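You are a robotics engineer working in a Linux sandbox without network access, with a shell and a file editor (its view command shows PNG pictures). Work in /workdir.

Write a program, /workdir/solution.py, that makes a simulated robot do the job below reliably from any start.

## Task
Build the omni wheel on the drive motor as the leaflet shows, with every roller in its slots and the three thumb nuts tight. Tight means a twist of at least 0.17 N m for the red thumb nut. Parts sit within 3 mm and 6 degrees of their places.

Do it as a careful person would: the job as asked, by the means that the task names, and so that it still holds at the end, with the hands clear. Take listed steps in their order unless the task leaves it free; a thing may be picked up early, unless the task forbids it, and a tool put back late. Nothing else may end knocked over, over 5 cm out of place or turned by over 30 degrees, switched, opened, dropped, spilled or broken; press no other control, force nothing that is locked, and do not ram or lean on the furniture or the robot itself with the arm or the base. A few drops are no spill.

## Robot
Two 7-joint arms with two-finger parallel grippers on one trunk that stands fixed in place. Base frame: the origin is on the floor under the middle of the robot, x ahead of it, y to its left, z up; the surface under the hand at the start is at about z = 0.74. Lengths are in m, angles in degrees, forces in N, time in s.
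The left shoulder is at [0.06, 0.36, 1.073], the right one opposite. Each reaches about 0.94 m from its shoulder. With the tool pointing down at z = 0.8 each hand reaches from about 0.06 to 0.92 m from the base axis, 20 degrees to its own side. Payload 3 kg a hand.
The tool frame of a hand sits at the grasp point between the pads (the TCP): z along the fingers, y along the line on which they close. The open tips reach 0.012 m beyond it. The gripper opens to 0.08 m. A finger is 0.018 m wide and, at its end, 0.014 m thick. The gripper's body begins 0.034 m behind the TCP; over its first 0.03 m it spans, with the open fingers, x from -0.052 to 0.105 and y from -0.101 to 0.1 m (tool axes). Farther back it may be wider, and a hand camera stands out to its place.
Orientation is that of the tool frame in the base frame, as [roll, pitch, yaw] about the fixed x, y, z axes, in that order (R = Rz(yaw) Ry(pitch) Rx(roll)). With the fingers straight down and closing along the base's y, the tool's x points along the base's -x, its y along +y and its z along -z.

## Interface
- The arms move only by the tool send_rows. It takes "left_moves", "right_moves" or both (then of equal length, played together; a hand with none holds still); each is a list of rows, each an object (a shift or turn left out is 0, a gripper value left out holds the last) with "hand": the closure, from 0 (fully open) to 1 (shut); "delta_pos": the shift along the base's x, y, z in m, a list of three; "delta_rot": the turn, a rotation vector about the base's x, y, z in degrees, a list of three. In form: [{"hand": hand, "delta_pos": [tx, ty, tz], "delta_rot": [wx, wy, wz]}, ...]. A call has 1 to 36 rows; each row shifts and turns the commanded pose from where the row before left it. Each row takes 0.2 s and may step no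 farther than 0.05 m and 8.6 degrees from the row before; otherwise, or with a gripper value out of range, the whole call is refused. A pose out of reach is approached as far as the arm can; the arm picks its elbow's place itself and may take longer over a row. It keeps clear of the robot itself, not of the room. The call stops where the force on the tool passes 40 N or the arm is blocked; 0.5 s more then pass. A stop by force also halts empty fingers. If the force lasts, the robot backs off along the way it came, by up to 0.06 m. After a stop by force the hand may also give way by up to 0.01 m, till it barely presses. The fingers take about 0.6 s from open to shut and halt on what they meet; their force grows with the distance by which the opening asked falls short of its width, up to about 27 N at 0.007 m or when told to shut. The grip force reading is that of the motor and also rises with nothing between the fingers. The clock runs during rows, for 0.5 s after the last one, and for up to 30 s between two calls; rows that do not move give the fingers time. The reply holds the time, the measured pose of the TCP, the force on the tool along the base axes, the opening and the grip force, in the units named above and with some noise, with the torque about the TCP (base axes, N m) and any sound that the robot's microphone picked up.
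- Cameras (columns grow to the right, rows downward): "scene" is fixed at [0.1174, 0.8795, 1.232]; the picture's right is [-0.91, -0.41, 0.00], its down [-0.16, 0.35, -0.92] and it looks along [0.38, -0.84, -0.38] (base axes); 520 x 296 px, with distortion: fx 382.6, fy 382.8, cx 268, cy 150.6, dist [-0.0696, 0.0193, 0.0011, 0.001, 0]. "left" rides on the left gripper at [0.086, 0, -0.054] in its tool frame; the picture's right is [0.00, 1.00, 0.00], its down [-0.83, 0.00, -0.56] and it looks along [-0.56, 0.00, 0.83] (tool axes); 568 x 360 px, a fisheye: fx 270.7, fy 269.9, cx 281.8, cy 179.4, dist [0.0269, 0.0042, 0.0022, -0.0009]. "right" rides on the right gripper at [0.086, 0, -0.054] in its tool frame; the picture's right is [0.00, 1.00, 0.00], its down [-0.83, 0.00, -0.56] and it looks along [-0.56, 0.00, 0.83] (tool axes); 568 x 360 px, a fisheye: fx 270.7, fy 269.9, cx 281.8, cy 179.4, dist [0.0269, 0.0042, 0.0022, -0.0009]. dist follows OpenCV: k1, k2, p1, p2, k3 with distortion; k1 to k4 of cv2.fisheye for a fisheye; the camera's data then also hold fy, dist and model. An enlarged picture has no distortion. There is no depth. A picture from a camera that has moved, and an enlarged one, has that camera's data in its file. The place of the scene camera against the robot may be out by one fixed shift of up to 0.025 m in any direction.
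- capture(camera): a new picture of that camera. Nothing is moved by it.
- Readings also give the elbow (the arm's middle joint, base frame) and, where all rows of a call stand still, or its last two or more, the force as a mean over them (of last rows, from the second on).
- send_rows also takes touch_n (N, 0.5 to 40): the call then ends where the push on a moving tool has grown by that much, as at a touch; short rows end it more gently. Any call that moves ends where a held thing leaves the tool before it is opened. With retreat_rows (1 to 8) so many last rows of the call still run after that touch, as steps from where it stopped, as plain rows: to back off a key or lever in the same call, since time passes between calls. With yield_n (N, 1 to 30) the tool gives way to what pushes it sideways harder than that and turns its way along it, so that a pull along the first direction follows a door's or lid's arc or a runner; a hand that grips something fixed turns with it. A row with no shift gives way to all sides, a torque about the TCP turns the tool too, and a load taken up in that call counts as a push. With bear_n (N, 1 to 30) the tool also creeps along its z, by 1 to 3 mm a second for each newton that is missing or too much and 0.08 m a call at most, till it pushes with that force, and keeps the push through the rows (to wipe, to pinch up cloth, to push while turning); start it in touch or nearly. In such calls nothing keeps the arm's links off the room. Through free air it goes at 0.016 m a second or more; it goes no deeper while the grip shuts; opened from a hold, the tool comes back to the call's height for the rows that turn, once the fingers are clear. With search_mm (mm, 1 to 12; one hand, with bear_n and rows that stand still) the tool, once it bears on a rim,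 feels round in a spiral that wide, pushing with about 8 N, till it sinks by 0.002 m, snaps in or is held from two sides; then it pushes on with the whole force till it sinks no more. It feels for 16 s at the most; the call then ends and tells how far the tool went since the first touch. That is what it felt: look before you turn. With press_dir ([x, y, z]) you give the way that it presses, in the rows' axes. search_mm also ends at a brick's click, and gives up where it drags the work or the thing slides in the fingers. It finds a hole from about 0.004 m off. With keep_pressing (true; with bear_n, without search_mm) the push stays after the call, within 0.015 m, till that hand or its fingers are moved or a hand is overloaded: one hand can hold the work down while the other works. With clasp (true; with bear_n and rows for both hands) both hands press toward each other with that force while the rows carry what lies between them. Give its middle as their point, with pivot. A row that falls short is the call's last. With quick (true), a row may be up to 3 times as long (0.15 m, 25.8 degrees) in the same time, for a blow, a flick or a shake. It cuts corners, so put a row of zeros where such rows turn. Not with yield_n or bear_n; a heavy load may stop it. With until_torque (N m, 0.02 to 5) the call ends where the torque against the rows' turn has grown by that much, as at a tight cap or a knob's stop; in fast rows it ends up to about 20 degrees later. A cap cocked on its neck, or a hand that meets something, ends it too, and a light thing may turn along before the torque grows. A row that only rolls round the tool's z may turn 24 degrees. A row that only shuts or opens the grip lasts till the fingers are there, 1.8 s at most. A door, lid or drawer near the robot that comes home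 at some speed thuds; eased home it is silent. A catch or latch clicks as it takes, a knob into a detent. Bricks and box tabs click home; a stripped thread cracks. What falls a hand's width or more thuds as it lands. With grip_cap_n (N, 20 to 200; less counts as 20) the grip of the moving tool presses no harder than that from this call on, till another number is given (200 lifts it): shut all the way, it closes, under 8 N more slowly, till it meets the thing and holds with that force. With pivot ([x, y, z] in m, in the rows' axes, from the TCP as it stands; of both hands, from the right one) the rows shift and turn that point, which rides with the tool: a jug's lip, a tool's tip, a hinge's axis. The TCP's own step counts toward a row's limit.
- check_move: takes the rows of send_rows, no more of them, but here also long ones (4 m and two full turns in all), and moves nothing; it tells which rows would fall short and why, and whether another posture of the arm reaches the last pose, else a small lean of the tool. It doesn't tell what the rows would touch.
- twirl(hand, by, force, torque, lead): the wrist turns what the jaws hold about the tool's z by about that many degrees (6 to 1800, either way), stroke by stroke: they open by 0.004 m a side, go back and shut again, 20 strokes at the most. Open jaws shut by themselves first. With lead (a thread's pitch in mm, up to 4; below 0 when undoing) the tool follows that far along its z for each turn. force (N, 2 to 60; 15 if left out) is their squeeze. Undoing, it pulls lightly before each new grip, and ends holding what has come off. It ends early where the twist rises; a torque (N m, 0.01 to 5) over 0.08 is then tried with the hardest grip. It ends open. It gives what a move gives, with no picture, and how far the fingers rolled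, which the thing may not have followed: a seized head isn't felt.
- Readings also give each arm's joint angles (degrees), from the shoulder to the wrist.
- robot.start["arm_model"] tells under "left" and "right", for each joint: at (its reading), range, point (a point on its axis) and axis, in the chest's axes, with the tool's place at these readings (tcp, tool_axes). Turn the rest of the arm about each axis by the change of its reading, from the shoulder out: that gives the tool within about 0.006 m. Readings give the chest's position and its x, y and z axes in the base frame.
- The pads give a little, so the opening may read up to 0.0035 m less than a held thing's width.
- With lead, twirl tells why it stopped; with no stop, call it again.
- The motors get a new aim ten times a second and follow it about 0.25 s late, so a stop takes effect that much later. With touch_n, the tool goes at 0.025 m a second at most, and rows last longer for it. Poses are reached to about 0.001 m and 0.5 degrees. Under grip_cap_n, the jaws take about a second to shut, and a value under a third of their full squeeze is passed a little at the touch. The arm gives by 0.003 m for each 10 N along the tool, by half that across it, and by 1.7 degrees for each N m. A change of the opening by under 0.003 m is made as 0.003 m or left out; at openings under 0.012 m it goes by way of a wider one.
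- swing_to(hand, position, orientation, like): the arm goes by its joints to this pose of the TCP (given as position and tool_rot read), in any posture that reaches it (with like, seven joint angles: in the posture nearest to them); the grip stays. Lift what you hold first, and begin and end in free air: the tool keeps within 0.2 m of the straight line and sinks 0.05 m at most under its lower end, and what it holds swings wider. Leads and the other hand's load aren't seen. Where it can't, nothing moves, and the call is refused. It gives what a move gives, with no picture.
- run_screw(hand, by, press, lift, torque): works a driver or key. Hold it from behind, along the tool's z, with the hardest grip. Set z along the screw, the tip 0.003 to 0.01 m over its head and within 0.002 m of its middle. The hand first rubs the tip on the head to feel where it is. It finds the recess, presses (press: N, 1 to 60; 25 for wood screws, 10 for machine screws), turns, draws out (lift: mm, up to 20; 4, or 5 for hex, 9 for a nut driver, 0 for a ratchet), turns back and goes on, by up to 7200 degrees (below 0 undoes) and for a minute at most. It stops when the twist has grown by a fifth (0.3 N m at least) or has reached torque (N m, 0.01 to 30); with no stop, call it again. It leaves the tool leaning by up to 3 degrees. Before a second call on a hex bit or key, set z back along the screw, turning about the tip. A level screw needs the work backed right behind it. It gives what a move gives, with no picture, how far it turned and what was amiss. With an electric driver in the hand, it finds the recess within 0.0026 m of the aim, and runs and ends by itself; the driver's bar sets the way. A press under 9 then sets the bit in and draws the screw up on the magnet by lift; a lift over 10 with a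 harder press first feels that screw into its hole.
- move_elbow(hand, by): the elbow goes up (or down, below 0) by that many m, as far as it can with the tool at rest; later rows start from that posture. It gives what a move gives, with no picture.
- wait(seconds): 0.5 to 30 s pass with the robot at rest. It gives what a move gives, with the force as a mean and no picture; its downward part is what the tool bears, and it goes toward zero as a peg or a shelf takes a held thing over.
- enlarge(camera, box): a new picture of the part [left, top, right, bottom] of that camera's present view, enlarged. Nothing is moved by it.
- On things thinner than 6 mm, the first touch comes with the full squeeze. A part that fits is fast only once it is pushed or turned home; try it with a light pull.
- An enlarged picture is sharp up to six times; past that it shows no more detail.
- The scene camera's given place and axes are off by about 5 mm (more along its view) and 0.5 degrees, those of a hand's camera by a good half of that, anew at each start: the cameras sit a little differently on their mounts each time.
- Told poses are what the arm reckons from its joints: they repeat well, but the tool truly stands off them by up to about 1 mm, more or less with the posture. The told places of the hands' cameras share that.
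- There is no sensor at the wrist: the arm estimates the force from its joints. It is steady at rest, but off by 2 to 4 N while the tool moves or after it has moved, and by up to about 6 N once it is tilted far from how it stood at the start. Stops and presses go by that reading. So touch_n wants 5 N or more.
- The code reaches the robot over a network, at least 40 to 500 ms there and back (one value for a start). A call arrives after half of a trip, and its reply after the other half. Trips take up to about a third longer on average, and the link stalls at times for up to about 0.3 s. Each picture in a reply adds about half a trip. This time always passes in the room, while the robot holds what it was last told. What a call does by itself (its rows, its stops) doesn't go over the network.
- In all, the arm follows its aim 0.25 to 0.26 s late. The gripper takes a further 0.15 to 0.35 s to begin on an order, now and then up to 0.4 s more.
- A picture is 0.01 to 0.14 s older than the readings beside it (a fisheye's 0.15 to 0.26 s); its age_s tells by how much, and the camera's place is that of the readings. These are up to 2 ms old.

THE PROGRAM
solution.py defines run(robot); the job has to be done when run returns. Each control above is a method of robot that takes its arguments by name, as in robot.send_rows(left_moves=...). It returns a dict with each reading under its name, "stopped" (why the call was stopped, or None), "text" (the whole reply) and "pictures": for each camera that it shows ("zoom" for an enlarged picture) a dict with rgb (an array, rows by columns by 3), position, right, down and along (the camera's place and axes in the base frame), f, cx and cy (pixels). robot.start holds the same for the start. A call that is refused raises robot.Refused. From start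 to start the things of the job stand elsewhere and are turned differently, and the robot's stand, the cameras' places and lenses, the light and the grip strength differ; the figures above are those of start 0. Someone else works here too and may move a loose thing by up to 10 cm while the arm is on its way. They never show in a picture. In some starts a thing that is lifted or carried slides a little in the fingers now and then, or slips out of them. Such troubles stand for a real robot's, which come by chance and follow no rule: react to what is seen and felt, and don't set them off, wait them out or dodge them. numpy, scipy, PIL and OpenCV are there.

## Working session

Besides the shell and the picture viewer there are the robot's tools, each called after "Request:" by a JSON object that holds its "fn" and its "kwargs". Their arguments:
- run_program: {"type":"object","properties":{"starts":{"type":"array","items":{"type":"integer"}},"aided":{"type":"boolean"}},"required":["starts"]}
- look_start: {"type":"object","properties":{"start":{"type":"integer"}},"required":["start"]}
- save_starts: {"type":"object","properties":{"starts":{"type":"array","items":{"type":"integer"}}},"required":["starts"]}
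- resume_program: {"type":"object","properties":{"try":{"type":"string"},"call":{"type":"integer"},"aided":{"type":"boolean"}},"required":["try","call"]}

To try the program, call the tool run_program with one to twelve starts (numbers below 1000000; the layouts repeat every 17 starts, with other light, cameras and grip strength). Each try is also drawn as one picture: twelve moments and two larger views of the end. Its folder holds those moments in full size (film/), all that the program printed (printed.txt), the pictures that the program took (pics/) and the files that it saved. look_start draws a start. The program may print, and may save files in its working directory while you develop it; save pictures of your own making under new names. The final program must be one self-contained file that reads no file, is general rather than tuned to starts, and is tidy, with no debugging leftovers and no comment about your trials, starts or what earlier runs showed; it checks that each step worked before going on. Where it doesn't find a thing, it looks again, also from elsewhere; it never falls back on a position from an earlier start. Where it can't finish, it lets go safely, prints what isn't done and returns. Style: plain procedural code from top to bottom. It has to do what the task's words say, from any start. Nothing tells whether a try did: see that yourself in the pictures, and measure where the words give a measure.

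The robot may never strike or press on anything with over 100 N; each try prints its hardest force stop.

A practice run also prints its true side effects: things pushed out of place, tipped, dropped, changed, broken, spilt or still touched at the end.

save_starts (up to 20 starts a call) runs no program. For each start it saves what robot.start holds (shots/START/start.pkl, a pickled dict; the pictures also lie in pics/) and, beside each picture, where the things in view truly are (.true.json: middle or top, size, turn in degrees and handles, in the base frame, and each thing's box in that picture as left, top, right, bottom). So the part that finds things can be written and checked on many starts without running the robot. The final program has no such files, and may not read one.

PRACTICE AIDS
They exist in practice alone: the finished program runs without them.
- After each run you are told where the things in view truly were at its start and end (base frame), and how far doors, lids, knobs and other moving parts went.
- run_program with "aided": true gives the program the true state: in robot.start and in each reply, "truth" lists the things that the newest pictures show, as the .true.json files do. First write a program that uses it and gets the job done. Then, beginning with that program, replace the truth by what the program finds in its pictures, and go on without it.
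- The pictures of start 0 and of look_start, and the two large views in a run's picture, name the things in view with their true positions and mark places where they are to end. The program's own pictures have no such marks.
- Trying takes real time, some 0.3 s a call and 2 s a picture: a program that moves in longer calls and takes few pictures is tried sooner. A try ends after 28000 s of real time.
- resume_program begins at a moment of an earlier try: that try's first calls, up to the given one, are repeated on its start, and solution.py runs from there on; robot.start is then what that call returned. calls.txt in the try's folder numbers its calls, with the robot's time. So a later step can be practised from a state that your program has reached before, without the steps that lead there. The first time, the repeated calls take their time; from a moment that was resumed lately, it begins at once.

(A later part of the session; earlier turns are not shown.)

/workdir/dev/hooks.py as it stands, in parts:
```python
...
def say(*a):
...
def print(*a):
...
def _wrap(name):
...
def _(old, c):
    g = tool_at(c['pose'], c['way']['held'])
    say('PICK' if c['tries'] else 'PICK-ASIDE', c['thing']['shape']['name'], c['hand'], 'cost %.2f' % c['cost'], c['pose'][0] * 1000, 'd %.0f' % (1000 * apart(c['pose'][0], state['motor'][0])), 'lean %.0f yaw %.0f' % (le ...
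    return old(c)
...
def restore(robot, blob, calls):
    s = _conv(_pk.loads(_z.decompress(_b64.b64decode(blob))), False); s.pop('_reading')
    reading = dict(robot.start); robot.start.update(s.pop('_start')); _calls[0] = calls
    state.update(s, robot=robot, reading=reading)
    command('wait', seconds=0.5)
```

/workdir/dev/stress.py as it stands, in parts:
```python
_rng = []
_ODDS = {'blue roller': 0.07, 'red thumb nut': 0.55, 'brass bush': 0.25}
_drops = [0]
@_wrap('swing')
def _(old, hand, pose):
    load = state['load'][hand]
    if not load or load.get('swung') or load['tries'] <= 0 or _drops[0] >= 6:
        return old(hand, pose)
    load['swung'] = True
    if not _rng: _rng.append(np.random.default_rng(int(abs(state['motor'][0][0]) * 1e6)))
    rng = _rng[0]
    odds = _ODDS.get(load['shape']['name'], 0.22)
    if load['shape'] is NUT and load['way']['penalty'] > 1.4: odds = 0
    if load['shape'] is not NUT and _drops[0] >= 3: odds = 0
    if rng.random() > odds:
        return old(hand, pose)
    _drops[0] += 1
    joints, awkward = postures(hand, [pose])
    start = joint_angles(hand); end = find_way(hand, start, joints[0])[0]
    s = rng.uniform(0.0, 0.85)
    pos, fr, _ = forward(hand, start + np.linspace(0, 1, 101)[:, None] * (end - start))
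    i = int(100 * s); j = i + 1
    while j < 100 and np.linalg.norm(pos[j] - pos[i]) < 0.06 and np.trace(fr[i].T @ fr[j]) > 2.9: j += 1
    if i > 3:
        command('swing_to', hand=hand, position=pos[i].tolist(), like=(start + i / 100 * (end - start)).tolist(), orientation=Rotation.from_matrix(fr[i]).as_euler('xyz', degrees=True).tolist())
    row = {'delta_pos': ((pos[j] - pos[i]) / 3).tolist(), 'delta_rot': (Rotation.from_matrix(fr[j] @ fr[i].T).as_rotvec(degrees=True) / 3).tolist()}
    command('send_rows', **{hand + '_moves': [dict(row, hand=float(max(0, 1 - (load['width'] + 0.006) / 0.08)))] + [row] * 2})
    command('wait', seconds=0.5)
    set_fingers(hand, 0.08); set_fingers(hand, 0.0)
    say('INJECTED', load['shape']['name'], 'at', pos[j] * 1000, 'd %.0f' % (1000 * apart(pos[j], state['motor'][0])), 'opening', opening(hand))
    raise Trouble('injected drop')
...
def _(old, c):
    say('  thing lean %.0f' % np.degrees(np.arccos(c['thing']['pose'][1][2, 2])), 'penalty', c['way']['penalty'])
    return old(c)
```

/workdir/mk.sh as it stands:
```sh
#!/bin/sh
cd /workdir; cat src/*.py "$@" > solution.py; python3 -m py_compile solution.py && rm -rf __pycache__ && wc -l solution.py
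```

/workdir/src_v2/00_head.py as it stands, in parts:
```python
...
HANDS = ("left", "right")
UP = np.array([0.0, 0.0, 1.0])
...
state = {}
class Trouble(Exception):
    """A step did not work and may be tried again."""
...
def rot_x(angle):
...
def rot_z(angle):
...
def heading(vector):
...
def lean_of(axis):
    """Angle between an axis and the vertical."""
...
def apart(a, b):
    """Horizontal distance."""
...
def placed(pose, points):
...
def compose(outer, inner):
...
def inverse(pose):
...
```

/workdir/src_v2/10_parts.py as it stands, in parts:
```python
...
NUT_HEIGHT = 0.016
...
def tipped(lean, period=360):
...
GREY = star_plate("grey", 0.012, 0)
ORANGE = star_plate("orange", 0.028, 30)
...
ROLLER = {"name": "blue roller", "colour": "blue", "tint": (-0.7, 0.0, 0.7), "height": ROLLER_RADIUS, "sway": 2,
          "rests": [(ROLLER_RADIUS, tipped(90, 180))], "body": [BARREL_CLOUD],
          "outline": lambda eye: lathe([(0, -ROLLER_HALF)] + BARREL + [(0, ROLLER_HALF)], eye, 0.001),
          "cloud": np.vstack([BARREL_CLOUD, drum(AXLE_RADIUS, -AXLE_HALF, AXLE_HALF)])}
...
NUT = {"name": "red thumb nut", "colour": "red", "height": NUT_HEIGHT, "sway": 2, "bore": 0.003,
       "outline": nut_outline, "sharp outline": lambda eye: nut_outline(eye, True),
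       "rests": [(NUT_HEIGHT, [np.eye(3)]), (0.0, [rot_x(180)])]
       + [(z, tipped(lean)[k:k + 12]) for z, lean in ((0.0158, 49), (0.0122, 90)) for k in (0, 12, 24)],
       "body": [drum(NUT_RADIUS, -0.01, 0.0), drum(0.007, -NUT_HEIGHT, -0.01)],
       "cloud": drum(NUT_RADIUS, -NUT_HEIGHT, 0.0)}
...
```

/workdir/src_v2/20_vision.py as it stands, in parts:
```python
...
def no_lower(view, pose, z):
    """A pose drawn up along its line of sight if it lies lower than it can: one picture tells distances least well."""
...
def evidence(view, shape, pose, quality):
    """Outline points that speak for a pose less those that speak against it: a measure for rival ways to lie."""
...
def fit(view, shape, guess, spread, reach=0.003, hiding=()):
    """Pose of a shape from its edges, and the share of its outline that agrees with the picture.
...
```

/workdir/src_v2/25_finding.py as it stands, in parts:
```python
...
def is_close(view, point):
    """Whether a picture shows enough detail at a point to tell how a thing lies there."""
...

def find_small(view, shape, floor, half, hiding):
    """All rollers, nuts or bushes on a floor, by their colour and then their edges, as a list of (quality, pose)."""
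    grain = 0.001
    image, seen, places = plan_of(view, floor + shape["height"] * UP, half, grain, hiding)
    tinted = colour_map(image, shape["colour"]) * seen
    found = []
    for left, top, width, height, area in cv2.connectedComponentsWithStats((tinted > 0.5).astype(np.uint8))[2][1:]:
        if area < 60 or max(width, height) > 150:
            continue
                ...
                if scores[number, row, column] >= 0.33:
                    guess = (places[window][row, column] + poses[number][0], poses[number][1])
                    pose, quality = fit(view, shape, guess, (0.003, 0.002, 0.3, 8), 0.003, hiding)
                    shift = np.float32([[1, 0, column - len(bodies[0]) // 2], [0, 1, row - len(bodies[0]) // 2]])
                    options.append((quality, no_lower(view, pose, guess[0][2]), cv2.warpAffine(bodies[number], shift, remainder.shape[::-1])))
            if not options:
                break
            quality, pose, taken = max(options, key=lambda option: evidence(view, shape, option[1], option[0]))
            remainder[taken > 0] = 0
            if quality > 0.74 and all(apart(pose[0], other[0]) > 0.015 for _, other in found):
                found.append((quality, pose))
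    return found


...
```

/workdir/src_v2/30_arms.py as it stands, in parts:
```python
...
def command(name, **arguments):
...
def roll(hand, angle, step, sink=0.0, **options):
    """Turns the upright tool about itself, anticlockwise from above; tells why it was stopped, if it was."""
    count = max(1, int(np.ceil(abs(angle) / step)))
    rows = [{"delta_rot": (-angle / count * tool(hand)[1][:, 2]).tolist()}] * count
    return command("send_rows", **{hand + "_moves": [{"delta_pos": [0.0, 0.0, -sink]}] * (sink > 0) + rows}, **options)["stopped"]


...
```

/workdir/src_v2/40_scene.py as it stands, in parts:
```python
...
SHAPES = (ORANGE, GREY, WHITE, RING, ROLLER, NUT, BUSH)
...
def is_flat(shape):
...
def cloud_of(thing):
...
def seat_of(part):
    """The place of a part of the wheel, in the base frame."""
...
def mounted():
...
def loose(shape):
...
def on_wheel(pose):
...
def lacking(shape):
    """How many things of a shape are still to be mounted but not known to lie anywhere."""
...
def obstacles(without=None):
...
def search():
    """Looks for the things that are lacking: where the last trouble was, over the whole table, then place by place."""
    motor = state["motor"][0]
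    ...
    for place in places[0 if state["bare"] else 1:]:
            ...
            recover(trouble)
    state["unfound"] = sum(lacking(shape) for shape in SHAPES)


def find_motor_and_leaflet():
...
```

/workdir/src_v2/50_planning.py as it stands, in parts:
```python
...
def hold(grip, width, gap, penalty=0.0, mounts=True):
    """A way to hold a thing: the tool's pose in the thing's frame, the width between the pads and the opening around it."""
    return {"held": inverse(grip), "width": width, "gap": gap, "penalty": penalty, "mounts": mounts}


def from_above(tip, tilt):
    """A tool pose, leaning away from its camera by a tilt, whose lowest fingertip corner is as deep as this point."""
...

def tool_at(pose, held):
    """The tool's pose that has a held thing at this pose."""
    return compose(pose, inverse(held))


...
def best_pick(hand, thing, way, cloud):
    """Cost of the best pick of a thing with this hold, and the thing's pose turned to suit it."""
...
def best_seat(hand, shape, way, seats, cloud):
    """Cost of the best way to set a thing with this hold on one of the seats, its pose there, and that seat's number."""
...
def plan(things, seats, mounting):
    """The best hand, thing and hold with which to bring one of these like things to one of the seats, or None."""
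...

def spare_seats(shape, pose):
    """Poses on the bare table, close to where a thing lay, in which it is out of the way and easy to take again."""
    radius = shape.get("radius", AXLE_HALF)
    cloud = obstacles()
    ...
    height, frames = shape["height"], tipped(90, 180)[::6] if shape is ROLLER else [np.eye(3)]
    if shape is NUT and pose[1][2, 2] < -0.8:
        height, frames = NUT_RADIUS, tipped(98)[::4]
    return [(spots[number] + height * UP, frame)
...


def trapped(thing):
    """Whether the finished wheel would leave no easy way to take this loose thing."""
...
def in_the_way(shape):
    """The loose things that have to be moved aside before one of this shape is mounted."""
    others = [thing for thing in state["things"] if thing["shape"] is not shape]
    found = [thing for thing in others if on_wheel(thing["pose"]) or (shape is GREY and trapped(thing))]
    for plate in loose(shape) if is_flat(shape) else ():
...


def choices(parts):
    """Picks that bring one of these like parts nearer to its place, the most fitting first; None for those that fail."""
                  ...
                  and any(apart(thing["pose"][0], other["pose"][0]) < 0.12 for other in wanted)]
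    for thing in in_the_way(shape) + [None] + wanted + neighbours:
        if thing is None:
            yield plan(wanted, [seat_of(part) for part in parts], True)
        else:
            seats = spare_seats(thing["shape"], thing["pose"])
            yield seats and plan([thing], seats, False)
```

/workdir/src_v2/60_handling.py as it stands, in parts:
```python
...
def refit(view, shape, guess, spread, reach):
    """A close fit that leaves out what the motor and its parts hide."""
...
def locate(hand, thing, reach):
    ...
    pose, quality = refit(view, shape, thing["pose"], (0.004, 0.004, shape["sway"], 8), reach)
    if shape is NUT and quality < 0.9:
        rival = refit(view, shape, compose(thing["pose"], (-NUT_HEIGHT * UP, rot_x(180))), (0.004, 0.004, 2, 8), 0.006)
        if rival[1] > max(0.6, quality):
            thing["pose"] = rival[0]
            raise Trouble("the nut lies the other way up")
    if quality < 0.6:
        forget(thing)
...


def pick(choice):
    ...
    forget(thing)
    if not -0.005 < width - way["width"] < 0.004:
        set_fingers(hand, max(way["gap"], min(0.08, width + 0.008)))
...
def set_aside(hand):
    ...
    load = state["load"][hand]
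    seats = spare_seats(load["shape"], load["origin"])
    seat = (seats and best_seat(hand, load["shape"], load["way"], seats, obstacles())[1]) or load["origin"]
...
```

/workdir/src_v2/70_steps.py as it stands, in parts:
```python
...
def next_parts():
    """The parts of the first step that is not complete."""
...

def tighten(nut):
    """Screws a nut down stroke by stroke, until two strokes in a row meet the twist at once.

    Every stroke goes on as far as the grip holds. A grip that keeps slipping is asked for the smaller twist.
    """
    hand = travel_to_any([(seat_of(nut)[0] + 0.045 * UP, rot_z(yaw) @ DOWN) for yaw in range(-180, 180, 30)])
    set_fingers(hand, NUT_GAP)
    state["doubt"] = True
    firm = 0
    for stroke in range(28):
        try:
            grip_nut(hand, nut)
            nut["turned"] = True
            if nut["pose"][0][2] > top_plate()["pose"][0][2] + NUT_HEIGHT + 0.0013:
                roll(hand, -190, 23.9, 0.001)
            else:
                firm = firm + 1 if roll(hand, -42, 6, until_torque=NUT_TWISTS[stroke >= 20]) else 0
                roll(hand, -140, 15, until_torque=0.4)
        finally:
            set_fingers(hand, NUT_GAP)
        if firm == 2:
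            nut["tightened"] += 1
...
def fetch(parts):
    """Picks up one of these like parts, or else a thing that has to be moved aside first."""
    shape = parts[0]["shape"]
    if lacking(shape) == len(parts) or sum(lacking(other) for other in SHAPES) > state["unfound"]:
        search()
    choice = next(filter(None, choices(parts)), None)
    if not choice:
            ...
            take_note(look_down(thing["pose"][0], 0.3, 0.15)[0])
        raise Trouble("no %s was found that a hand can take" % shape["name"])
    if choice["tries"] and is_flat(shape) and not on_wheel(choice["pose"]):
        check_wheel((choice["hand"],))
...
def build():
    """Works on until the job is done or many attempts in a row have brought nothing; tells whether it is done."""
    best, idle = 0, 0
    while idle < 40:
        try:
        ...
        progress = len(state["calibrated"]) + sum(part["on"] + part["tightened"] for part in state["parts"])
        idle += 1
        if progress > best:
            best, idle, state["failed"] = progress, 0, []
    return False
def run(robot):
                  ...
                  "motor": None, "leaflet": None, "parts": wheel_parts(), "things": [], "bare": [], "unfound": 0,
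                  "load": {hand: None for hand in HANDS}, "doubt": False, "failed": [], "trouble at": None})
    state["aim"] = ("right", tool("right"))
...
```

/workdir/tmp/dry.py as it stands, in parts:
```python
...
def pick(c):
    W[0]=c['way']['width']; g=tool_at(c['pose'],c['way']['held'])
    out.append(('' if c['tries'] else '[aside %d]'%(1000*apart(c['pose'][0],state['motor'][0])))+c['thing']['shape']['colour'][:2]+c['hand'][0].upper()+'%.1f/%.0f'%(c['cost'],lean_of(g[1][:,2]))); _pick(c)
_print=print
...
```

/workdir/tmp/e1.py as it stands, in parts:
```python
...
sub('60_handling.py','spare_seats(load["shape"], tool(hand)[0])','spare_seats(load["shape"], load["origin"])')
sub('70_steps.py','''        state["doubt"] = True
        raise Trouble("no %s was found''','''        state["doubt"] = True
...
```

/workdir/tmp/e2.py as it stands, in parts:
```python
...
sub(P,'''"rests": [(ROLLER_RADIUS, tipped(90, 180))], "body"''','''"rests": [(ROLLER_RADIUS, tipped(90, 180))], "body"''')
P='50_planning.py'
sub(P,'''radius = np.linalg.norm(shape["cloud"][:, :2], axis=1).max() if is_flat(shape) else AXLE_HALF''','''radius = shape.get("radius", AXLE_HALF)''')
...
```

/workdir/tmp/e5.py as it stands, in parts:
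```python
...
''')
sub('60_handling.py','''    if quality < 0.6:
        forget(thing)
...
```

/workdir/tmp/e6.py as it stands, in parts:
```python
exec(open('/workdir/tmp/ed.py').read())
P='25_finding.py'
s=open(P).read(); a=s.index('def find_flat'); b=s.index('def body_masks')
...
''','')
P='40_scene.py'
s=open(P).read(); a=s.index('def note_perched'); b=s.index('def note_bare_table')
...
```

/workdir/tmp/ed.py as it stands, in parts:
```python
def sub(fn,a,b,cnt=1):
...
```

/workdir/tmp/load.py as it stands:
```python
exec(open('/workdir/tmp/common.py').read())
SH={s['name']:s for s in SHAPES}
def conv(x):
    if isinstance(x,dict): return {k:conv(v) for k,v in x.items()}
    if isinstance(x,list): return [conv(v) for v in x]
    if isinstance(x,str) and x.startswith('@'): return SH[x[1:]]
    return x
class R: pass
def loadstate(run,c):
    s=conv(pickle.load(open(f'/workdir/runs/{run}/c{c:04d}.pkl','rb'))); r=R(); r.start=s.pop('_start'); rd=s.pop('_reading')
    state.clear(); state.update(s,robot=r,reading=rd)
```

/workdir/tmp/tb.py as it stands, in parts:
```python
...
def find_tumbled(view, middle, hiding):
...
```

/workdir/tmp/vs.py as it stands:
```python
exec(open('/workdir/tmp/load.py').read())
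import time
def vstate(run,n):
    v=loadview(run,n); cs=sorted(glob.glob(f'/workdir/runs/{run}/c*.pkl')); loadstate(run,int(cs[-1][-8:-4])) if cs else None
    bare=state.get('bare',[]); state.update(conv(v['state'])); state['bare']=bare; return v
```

View /workdir/tmp/m1.png

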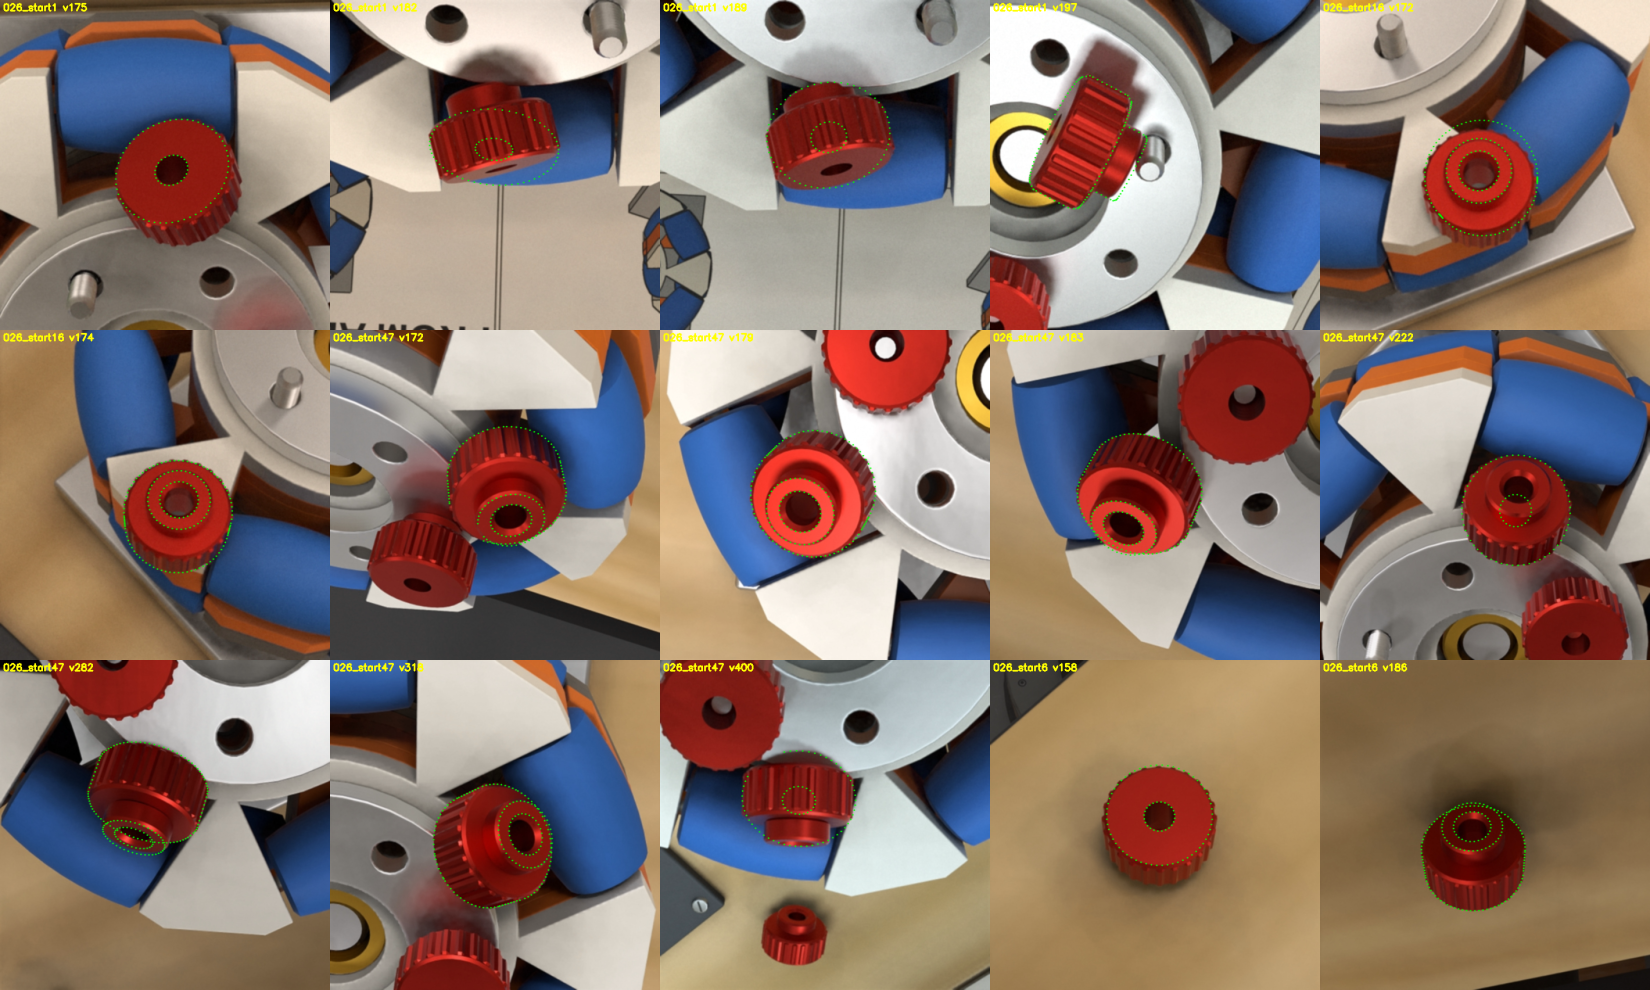

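```bash
cd /workdir && cat > tmp/e7.py <<'EOF'
exec(open('/workdir/tmp/ed.py').read())
sub('25_finding.py','''def find_small(view, shape, floor, half, hiding):''','''def find_tumbled(view, near, hiding):
    """The nut close to a pose, whichever way it has fallen: its pose and the fit's quality."""
    head = placed(near, -0.005 * UP)
    fits = [fit(view, NUT, (head + 0.005 * frame[:, 2], frame), (0.004, 0.006, 15, 8), 0.004, hiding)
            for lean in range(15, 180, 30) for frame in tipped(lean)[::4]]
    return max(fits, key=lambda result: evidence(view, NUT, *result))


def find_small(view, shape, floor, half, hiding):''')
sub('25_finding.py','''            remainder[taken > 0] = 0
''','''            remainder[taken > 0] = 0
            if shape is NUT and quality <= 0.74 and is_close(view, middle):
                pose, quality = find_tumbled(view, pose, hiding)
                pose = no_lower(view, pose, floor[2])
''')
sub('60_handling.py','''    if shape is NUT and quality < 0.9:
        rival = refit(view, shape, compose(thing["pose"], (-NUT_HEIGHT * UP, rot_x(180))), (0.004, 0.004, 2, 8), 0.006)
        if rival[1] > max(0.6, quality):
            thing["pose"] = rival[0]
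            raise Trouble("the nut lies the other way up")
''','''    if shape is NUT and quality < 0.85:
        rival = find_tumbled(view, pose, [placed(seat_of(part), NUT["cloud"]) for part in mounted() if part["shape"] is NUT])
        if rival[1] > max(0.72, quality + 0.08) and rival[0][1][:, 2] @ pose[1][:, 2] < 0.98:
            thing["pose"] = rival[0]
            raise Trouble("the nut lies another way than it seemed to")
''')
sub('50_planning.py','''    return {"held": inverse(grip), "width": width, "gap": gap, "penalty": penalty, "mounts": mounts}
''','''    return {"held": inverse(grip), "width": width, "gap": gap, "penalty": penalty, "mounts": mounts, "pinch": False}
''')
sub('50_planning.py','''

def tool_at(pose, held):''','''PINCHES = [(compose((np.zeros(3), rot_z(yaw)), from_above((shift, 0, -depth), tilt)), abs(tilt) / 60 + penalty)
           for yaw in range(0, 360, 15) for tilt in (0, 12, -12, 24, -24, 36, 48)
           for shift, depth, penalty in ((0, 0.005, 0), (0.007, 0.005, 0.5), (-0.007, 0.005, 0.5), (0, 0.001, 1))]


def tool_at(pose, held):''')
sub('50_planning.py','''def spare_seats(shape, pose):
    """Poses on the bare table, close to where a thing lay, in which it is out of the way and easy to take again."""
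''','''def plan_pinch(thing):
    """The best pinch about its middle, at any turn of the hand, for a small thing that no proper hold can take; or None."""
    if is_flat(thing["shape"]):
        return None
    points, cloud = cloud_of(thing), obstacles(thing)
    stand_in = {"shape": {"turns": PINCHES}, "pose": ((points.min(0) + points.max(0)) / 2, np.eye(3))}
    way = hold((np.zeros(3), np.eye(3)), NUT_HEIGHT, 0.038 if thing["shape"] is NUT else 0.063)
    cost, grip, hand = min((best_pick(hand, stand_in, way, cloud) + (hand,) for hand in HANDS), key=lambda option: option[0])
    return grip and {"cost": cost, "hand": hand, "thing": thing, "pose": thing["pose"], "tries": -1,
                     "way": dict(way, held=compose(inverse(grip), thing["pose"]), pinch=True)}


def plan_aside(thing):
    seats = spare_seats(thing["shape"], thing["pose"])
    return seats and plan([thing], seats, False)


def spare_seats(shape, pose, as_it_lay=False):
    """Poses on the bare table, close to where a thing lay, in which it is out of the way and easy to take again."""
''')
sub('50_planning.py','''    if shape is NUT and pose[1][2, 2] < -0.8:
''','''    if as_it_lay:
        height, frames = -(shape["cloud"] @ pose[1][2]).min(), [rot_z(angle) @ pose[1] for angle in range(0, 360, 45)]
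    elif shape is NUT and pose[1][2, 2] < -0.8:
''')
sub('50_planning.py','''on_wheel(thing["pose"]) or (shape is GREY and trapped(thing))]''','''on_wheel(thing["pose"]) or ((shape is GREY or shape is ORANGE) and trapped(thing))]''')
sub('50_planning.py','''    for thing in in_the_way(shape) + [None] + wanted + neighbours:
        if thing is None:
            yield plan(wanted, [seat_of(part) for part in parts], True)
        else:
            seats = spare_seats(thing["shape"], thing["pose"])
            yield seats and plan([thing], seats, False)
''','''    for thing in in_the_way(shape):
        yield plan_aside(thing) or plan_pinch(thing)
    yield plan(wanted, [seat_of(part) for part in parts], True)
    yield from map(plan_aside, wanted + neighbours)
    yield from map(plan_pinch, wanted)
''')
sub('60_handling.py','''    if not -0.005 < width - way["width"] < 0.004:''','''    if not way["width"] - 0.005 < width < (way["gap"] - 0.005 if way["pinch"] else way["width"] + 0.004):''')
sub('60_handling.py','''spare_seats(load["shape"], load["origin"])''','''spare_seats(load["shape"], load["origin"], load["way"]["pinch"])''')
sub('70_steps.py','''    if choice["tries"] and is_flat(shape)''','''    if choice["tries"] > 0 and is_flat(shape)''')
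sub('70_steps.py','''    if lacking(shape) == len(parts) or sum(lacking(other) for other in SHAPES) > state["unfound"]:
        search()
''','''    needed = len(parts) if shape is NUT else 1
    if len(loose(shape)) < needed or sum(lacking(other) for other in SHAPES) > state["unfound"]:
        search()
    if len(loose(shape)) < needed:
        state["doubt"] = True
        raise Trouble("a %s is missing" % shape["name"])
''')
sub('70_steps.py','''    """Picks up one of these like parts, or else a thing that has to be moved aside first."""''','''    """Picks up one of these like parts, or else a thing that has to be moved aside first.

    No nut is put on while another is missing: that one may lie on the wheel, where the turning fingers would meet it.
    """''')
sub('70_steps.py','''no %s was found that a hand can take''','''no hand can take the %s''')
sub('30_arms.py','''    """Turns the upright tool about itself, anticlockwise from above; tells why it was stopped, if it was."""''','''    """Turns the upright tool about itself, anticlockwise from above; tells whether a twist ended it."""''')
sub('30_arms.py','''    return command("send_rows", **{hand + "_moves": [{"delta_pos": [0.0, 0.0, -sink]}] * (sink > 0) + rows}, **options)["stopped"]
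''','''    stopped = command("send_rows", **{hand + "_moves": [{"delta_pos": [0.0, 0.0, -sink]}] * (sink > 0) + rows}, **options)["stopped"]
    if stopped and "force on the tool" in stopped:
        raise Trouble("the turning fingers met something")
    return bool(stopped)
''')
sub('40_scene.py','''    state["unfound"] = sum(lacking(shape) for shape in SHAPES)
''','''    state["unfound"] = sum(lacking(shape) for shape in SHAPES)
    state["idle"] += 5 * bool(state["unfound"])
''')
sub('70_steps.py','''    best, idle = 0, 0
    while idle < 40:''','''    best = 0
    while state["idle"] < 45:''')
sub('70_steps.py','''        idle += 1
        if progress > best:
            best, idle, state["failed"] = progress, 0, []''','''        state["idle"] += 1
        if progress > best:
            best, state["idle"], state["failed"] = progress, 0, []''')
sub('70_steps.py','''"doubt": False, "failed": [], "trouble at": None})''','''"doubt": False, "failed": [], "idle": 0, "trouble at": None})''')
EOF
python3 tmp/e7.py; grep -h "stopped" runs/026_start16/calls.txt | head -3; grep -rhoE "stopped in row [0-9]+ \([a-z ]*\): [^;(|]*" runs/0{1,2}*/log.txt runs/0*/printed.txt | sed -E 's/[0-9.]+/N/g; s/left|right/H/' | sort | uniq -c | sort -rn | head
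cat > tmp/cov2.py <<'EOF'
exec(open('/workdir/tmp/vs.py').read())
np.set_printoptions(precision=0,suppress=True)
for s in (7,9,12):
    run=f'026_start{s}'; cs=sorted(glob.glob(f'/workdir/runs/{run}/c*.pkl')); loadstate(run,int(cs[-1][-8:-4])); state['failed']=[]
    t=time.process_time(); ch=next(filter(None,choices(next_parts())),None)
    if ch:
        g=tool_at(ch['pose'],ch['way']['held']); print(s,ch['hand'],'%.1f'%ch['cost'],ch['way']['pinch'],'lean %.0f yaw %.0f'%(lean_of(g[1][:,2]),heading(-g[1][:,0])),'%.1fs'%(time.process_time()-t))
        seats=spare_seats(ch['thing']['shape'],ch['pose'],True); print('   seat',best_seat(ch['hand'],ch['thing']['shape'],ch['way'],seats,obstacles(ch['thing']))[0])
    else: print(s,None)
EOF
python3 tmp/cov2.py
```

```text
     17 stopped in row N (H hand): the torque grew by the amount asked
     16 stopped in row N (H hand): the force on the tool changed by as much as was asked
     12 stopped in row N (H hand): the held thing left the tool
      7 stopped in row N (H hand): the force on the tool passed its limit at N N 
7 right 1.5 True lean 48 yaw -90 6.0s
   seat 0.02250416682514006
9 right 0.8 True lean 0 yaw 0 2.0s
   seat 0.018605431311425325
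12 left 0.6 True lean 24 yaw -135 3.6s
   seat 0.1844311481606171
```

```bash
cd /workdir && python3 tmp/ov.py 026_start14 185 189 026_start3 139 143 026_start47 166 209 026_start1 174 026_start6 161
```

```text
026_start14 185 red thumb nut [507.  46. 876.] lean 32
026_start14 185 lacking [] 5.9s
026_start14 189 red thumb nut [502.  44. 875.] lean 31
026_start14 189 lacking [] 8.0s
026_start3 139 red thumb nut [454.  16. 873.] lean 13
026_start3 139 lacking [] 8.3s
026_start3 143 lacking ['red'] 7.1s
026_start47 166 red thumb nut [458. 124. 862.] lean 159
026_start47 166 lacking [] 5.8s
026_start47 209 red thumb nut [456. 130. 861.] lean 127
026_start47 209 lacking [] 6.7s
026_start1 174 red thumb nut [666. 152. 877.] lean 0
026_start1 174 lacking [] 0.7s
026_start6 161 lacking ['red'] 0.6s
```

View /workdir/tmp/m1.png

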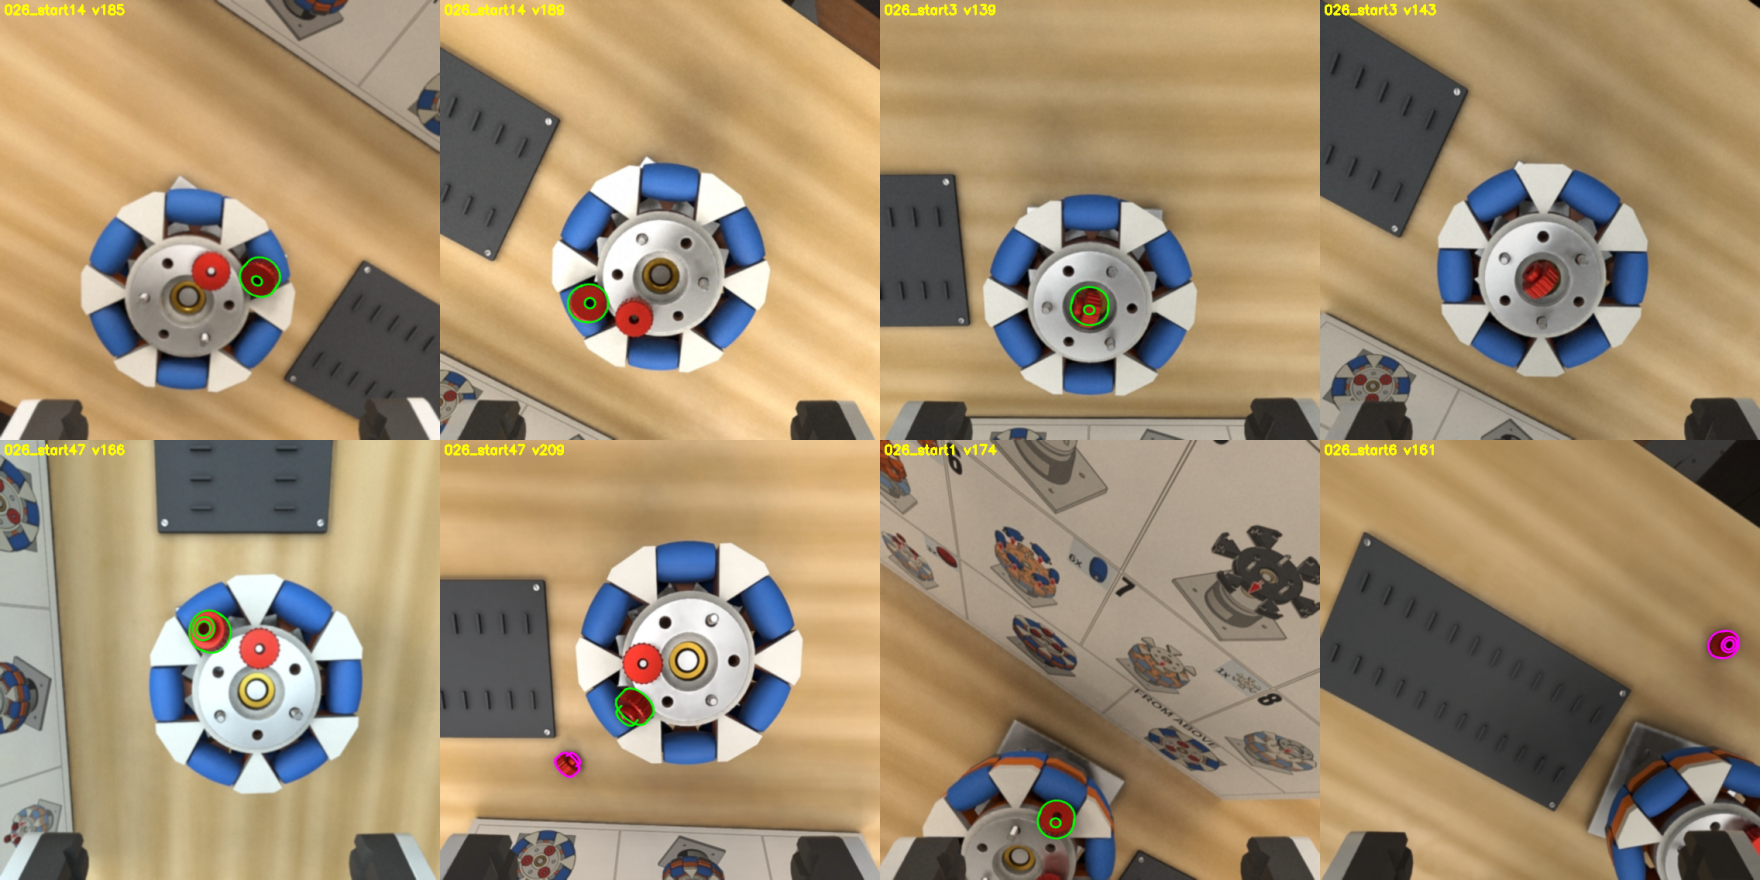

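```bash
cd /workdir; awk '{c=substr($2,2)+0} c>=160 && c<=285' runs/026_start39/log.txt | grep -E "INJ|note|PICK|TROUBLE|!|SEARCH|CHECK" | cut -c1-140; cat > tmp/rl.py <<'EOF'
exec(open('/workdir/tmp/vs.py').read())
np.set_printoptions(precision=0,suppress=True,linewidth=200)
run=sys.argv[1]; prev=[]
for f in sorted(glob.glob(f'/workdir/runs/{run}/c*.pkl')):
    c=int(f[-8:-4])
    if int(sys.argv[2])<=c<=int(sys.argv[3]):
        loadstate(run,c); now=[t['pose'][0]*1000 for t in loose(ROLLER)]
        print(c,'new',[p[:2] for p in now if all(apart(p,q)>6 for q in prev)] if prev else '', 'gone',[p[:2] for p in prev if all(apart(p,q)>6 for q in now)]); prev=now
EOF
python3 tmp/rl.py 026_start39 140 400
```

```text
 303.7 c167 INJECTED blue roller at [502.8 213.9 896.3] d 177 opening 0.0
 303.7 c167 TROUBLE Trying again: injected drop
 305.2 c168 SEARCH
 310.0 c172 note v29 lacking [] loose 18
 310.0 c172 PICK blue roller left cost 2.06 [483.1 258.1 772.7] d 211 lean 0 yaw 1 w 0.038 [ 14.  18.   0. 148.  -0.  14.  15.]
 350.4 c199 PICK blue roller left cost 2.13 [ 565.3 -128.8  752.5] d 234 lean 0 yaw -3 w 0.038 [44. 51.  0. 87.  0. 42. 41.]
 392.9 c229 PICK blue roller left cost 2.31 [ 369.4 -144.6  752.5] d 207 lean 0 yaw 8 w 0.038 [ 58.  36.   0. 116.   0.  27.  67.]
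 436.3 c256 PICK blue roller left cost 2.93 [ 338.7 -263.5  752.5] d 330 lean 18 yaw 20 w 0.038 [62. 50.  0. 89. 25. 46. 64.]
 460.1 c270   ! send_rows  | heard: thud, thud
 461.4 c271   ! wait  | heard: thud, thud
 464.5 c273 INJECTED blue roller at [464.8 -62.7 916.6] d 127 opening 0.0
 464.5 c273 TROUBLE Trying again: injected drop
 465.9 c274 SEARCH
 470.7 c278 note v47 lacking [('blue', 1)] loose 14
 480.6 c282 note v48 lacking [('blue', 1)] loose 14
148 new  gone []
162 new [] gone [array([361., 395.])]
168 new [] gone []
186 new [] gone []
199 new [] gone []
213 new [] gone [array([ 565., -129.])]
229 new [] gone []
241 new [] gone [array([ 369., -145.])]
256 new [] gone []
268 new [] gone [array([ 339., -264.])]
274 new [] gone []
383 new [array([427., -82.])] gone [array([ 299., -142.]), array([435., -75.])]
399 new [] gone []
```

```bash
cd /workdir && python3 - <<'EOF'
s=open('dev/stress.py').read()
s=s.replace("_ODDS = {'blue roller': 0.07, 'red thumb nut': 0.55, 'brass bush': 0.25}\n_drops = [0]","_ODDS = {'blue roller': 0.45, 'red thumb nut': 0.7, 'brass bush': 0.0}\n_drops = {}")
s=s.replace(" or _drops[0] >= 6:",":")
s=s.replace("""    odds = _ODDS.get(load['shape']['name'], 0.22)
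    if load['shape'] is NUT and load['way']['penalty'] > 1.4: odds = 0
    if load['shape'] is not NUT and _drops[0] >= 3: odds = 0
""","""    name = load['shape']['name']; odds = _ODDS.get(name, 0.0) * (_drops.get(name, 0) < 3)
    if load['shape'] is ROLLER and len(mounted()) < 4: odds = 0
""")
s=s.replace("    _drops[0] += 1\n","    _drops[name] = _drops.get(name, 0) + 1\n")
s=s.replace("    i = int(100 * s); j = i + 1\n","""    i = int(100 * s)
    want = rng.uniform(0.06, 0.15) if load['shape'] is ROLLER else rng.uniform(0.03, 0.2)
    i = min(90, int(np.argmin(np.abs(np.linalg.norm(pos[:, :2] - state['motor'][0][:2], axis=1) - want)))); j = i + 1
""")
s=s.replace("pos[i]) < 0.06","pos[i]) < 0.04")
s=s.replace("'penalty', c['way']['penalty'])","'penalty', c['way']['penalty'], 'PINCH' * c['way']['pinch'])")
s+='''
def tighten(nut):
    nut['tightened'] = 2
_vain = [0]
@_wrap('inspect')
def _(old, view, part):
    return (True, seat_of(part)) if part.get('virtual') else old(view, part)
@_wrap('fetch')
def _(old, parts):
    if _calls[0] > 1350: state['idle'] = 99; return
    try: old(parts); _vain[0] = 0
    except Trouble as t:
        if 'missing' in str(t) or 'no hand' in str(t): _vain[0] += 1
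        if _vain[0] >= 2 or state['idle'] > 25:
            shape = parts[0]['shape']; _vain[0] = 0
            say('GAVEUP', shape['name'], [(x['pose'][0] * 1000, round(1000 * apart(x['pose'][0], state['motor'][0]))) for x in loose(shape)])
            if shape is ROLLER:
                parts[0].update(on=True, virtual=True); state['unfound'] = 0
            else: state['idle'] = 99
        raise
'''
open('dev/stress2.py','w').write(s)
EOF
sed -i "s/say('PICK' if c\['tries'\] else/say('PICK' if c['tries'] > 0 else/; s/    state.update(s, robot=robot, reading=reading)/    state.update(s, robot=robot, reading=reading); state.setdefault('idle', 0)/" dev/hooks.py; ./mk.sh dev/hooks.py dev/stress2.py; sed -n 40,70p tmp/dry.py
```

```text
1999 solution.py
        d=pickle.load(open(f'/workdir/runs/009_start{S}/v{n:03d}.pkl','rb')); d['image']=d['image'].astype(np.float32); h=d['side']
        d['pose']=camera_on(d['tool'],C[S,h][0]); V.append(d)
    state['leaflet']=find_leaflet(V[0]); state['motor']=C[S,hand][1]; state['calibrated'].append(hand)
def search():
    if not state['bare']:
        for v in V: take_note(v); note_bare_table(v)
    state["unfound"] = sum(lacking(shape) for shape in SHAPES); out.append('(search %d bare %d)'%(state['unfound'],len(state['bare'])))
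for S in map(int,sys.argv[1:]):
    t=time.time(); out=[]; m=Mock(S); run(m); _print(S,'%.0fs swings %d'%(time.time()-t,m.swings),' '.join(out)[:900],flush=True)
```

```bash
cd /workdir && sed -i "s/out.append(('' if c\['tries'\] else/out.append(('' if c['tries']>0 else 'PINCH' if c['tries'] else/" tmp/dry.py && ls runs | grep 009 | tr '\n' ' '; (timeout 550 python3 tmp/dry.py 0 2 4 > tmp/o1.txt 2>&1 &); timeout 550 python3 tmp/dry.py 1 3 5 > tmp/o2.txt 2>&1; sleep 10; cat tmp/o1.txt tmp/o2.txt | cut -c1-520
```

```text
009_start1 009_start10 009_start11 009_start12 009_start13 009_start14 009_start2 009_start3 009_start6 009_start9 Traceback (most recent call last):
  File "/workdir/tmp/dry.py", line 48, in <module>
    t=time.time(); out=[]; m=Mock(S); run(m); _print(S,'%.0fs swings %d'%(time.time()-t,m.swings),' '.join(out)[:900],flush=True)
                                      ~~~^^^
  File "sol", line 1819, in run
  File "sol", line 1801, in build
  File "sol", line 1752, in advance
  File "/workdir/tmp/dry.py", line 40, in calibrate
    d=pickle.load(open(f'/workdir/runs/009_start{S}/v{n:03d}.pkl','rb')); d['image']=d['image'].astype(np.float32); h=d['side']
                  ~~~~^^^^^^^^^^^^^^^^^^^^^^^^^^^^^^^^^^^^^^^^^^^^^^^^^
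FileNotFoundError: [Errno 2] No such file or directory: '/workdir/runs/009_start0/v002.pkl'
1 48s swings 84 (search 0 bare 130) brL3.8/0 [aside 126]blR2.4/8 grL2.9/15 blL1.6/0 blL2.0/0 blL2.0/0 blL2.0/8 blL2.2/0 blL2.3/0 orL1.9/0 blL2.3/0 blL2.5/0 blR2.6/0 blR2.0/0 blR2.0/0 [aside 157]blR2.1/0 blR2.7/18 whL3.2/0 meL2.4/15 reL2.0/0 reL2.4/15 reR2.6/0 {The wheel is built and its three nuts are tight.}
3 37s swings 78 (search 0 bare 197) brL4.9/15 [aside 120]reL1.5/7 grL2.5/14 blL2.0/0 blL2.2/0 blL2.4/0 blR2.6/0 blR2.0/0 blR2.5/18 orR2.0/0 blR2.8/30 blR2.8/8 blR3.2/30 blR3.1/30 blR3.3/30 blL3.6/8 whL2.7/0 meL2.5/0 reL2.0/0 reR2.6/0 reR2.0/0 {Trying again: the right arm has no clear way} reR2.1/0 {The wheel is built and its three nuts are tight.}
Traceback (most recent call last):
  File "/workdir/tmp/dry.py", line 48, in <module>
    t=time.time(); out=[]; m=Mock(S); run(m); _print(S,'%.0fs swings %d'%(time.time()-t,m.swings),' '.join(out)[:900],flush=True)
                                      ~~~^^^
  File "sol", line 1819, in run
  File "sol", line 1801, in build
  File "sol", line 1752, in advance
  File "/workdir/tmp/dry.py", line 40, in calibrate
    d=pickle.load(open(f'/workdir/runs/009_start{S}/v{n:03d}.pkl','rb')); d['image']=d['image'].astype(np.float32); h=d['side']
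                  ~~~~^^^^^^^^^^^^^^^^^^^^^^^^^^^^^^^^^^^^^^^^^^^^^^^^^
FileNotFoundError: [Errno 2] No such file or directory: '/workdir/runs/009_start5/v002.pkl'
```

```bash
cd /workdir && (timeout 550 python3 tmp/dry.py 2 6 9 10 > tmp/o1.txt 2>&1 &); timeout 550 python3 tmp/dry.py 11 12 13 14 > tmp/o2.txt 2>&1; sleep 15; cat tmp/o1.txt tmp/o2.txt | sed -E 's/ (bl|re|gr|wh|me|br)[LR][0-9.]+\/[0-9]+/./g' | cut -c1-300
```

```text
2 42s swings 77 (search 0 bare 161)........ orL1.9/0..... [aside 166]blR2.4/13...... {The wheel is built and its three nuts are tight.}
6 42s swings 73 (search 0 bare 182)........ orR1.9/0..... [aside 132]blR2.1/32...... {The wheel is built and its three nuts are tight.}
9 47s swings 77 (search 0 bare 156). [aside 151]blL2.0/0 [aside 80]blR1.8/8....... orR2.2/0........... {The wheel is built and its three nuts are tight.}
10 41s swings 78 (search 0 bare 187)........ orR2.1/0........... {The wheel is built and its three nuts are tight.}
11 44s swings 74 (search 0 bare 135)........ orR2.2/0........... {The wheel is built and its three nuts are tight.}
12 54s swings 91 (search 0 bare 192). PINCHblL0.2/0 [aside 189]blL2.9/30....... orL2.0/0..... [aside 143]blR2.3/0... {Trying again: the left arm has no clear way}... {The wheel is built and its three nuts are tight.}
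13 50s swings 85 (search 0 bare 181) [aside 357]brL4.7/42. [aside 169]blL2.7/33....... orL2.0/0........... {The wheel is built and its three nuts are tight.}
14 36s swings 76 (search 0 bare 138)........ orR2.3/0........... {The wheel is built and its three nuts are tight.}
```

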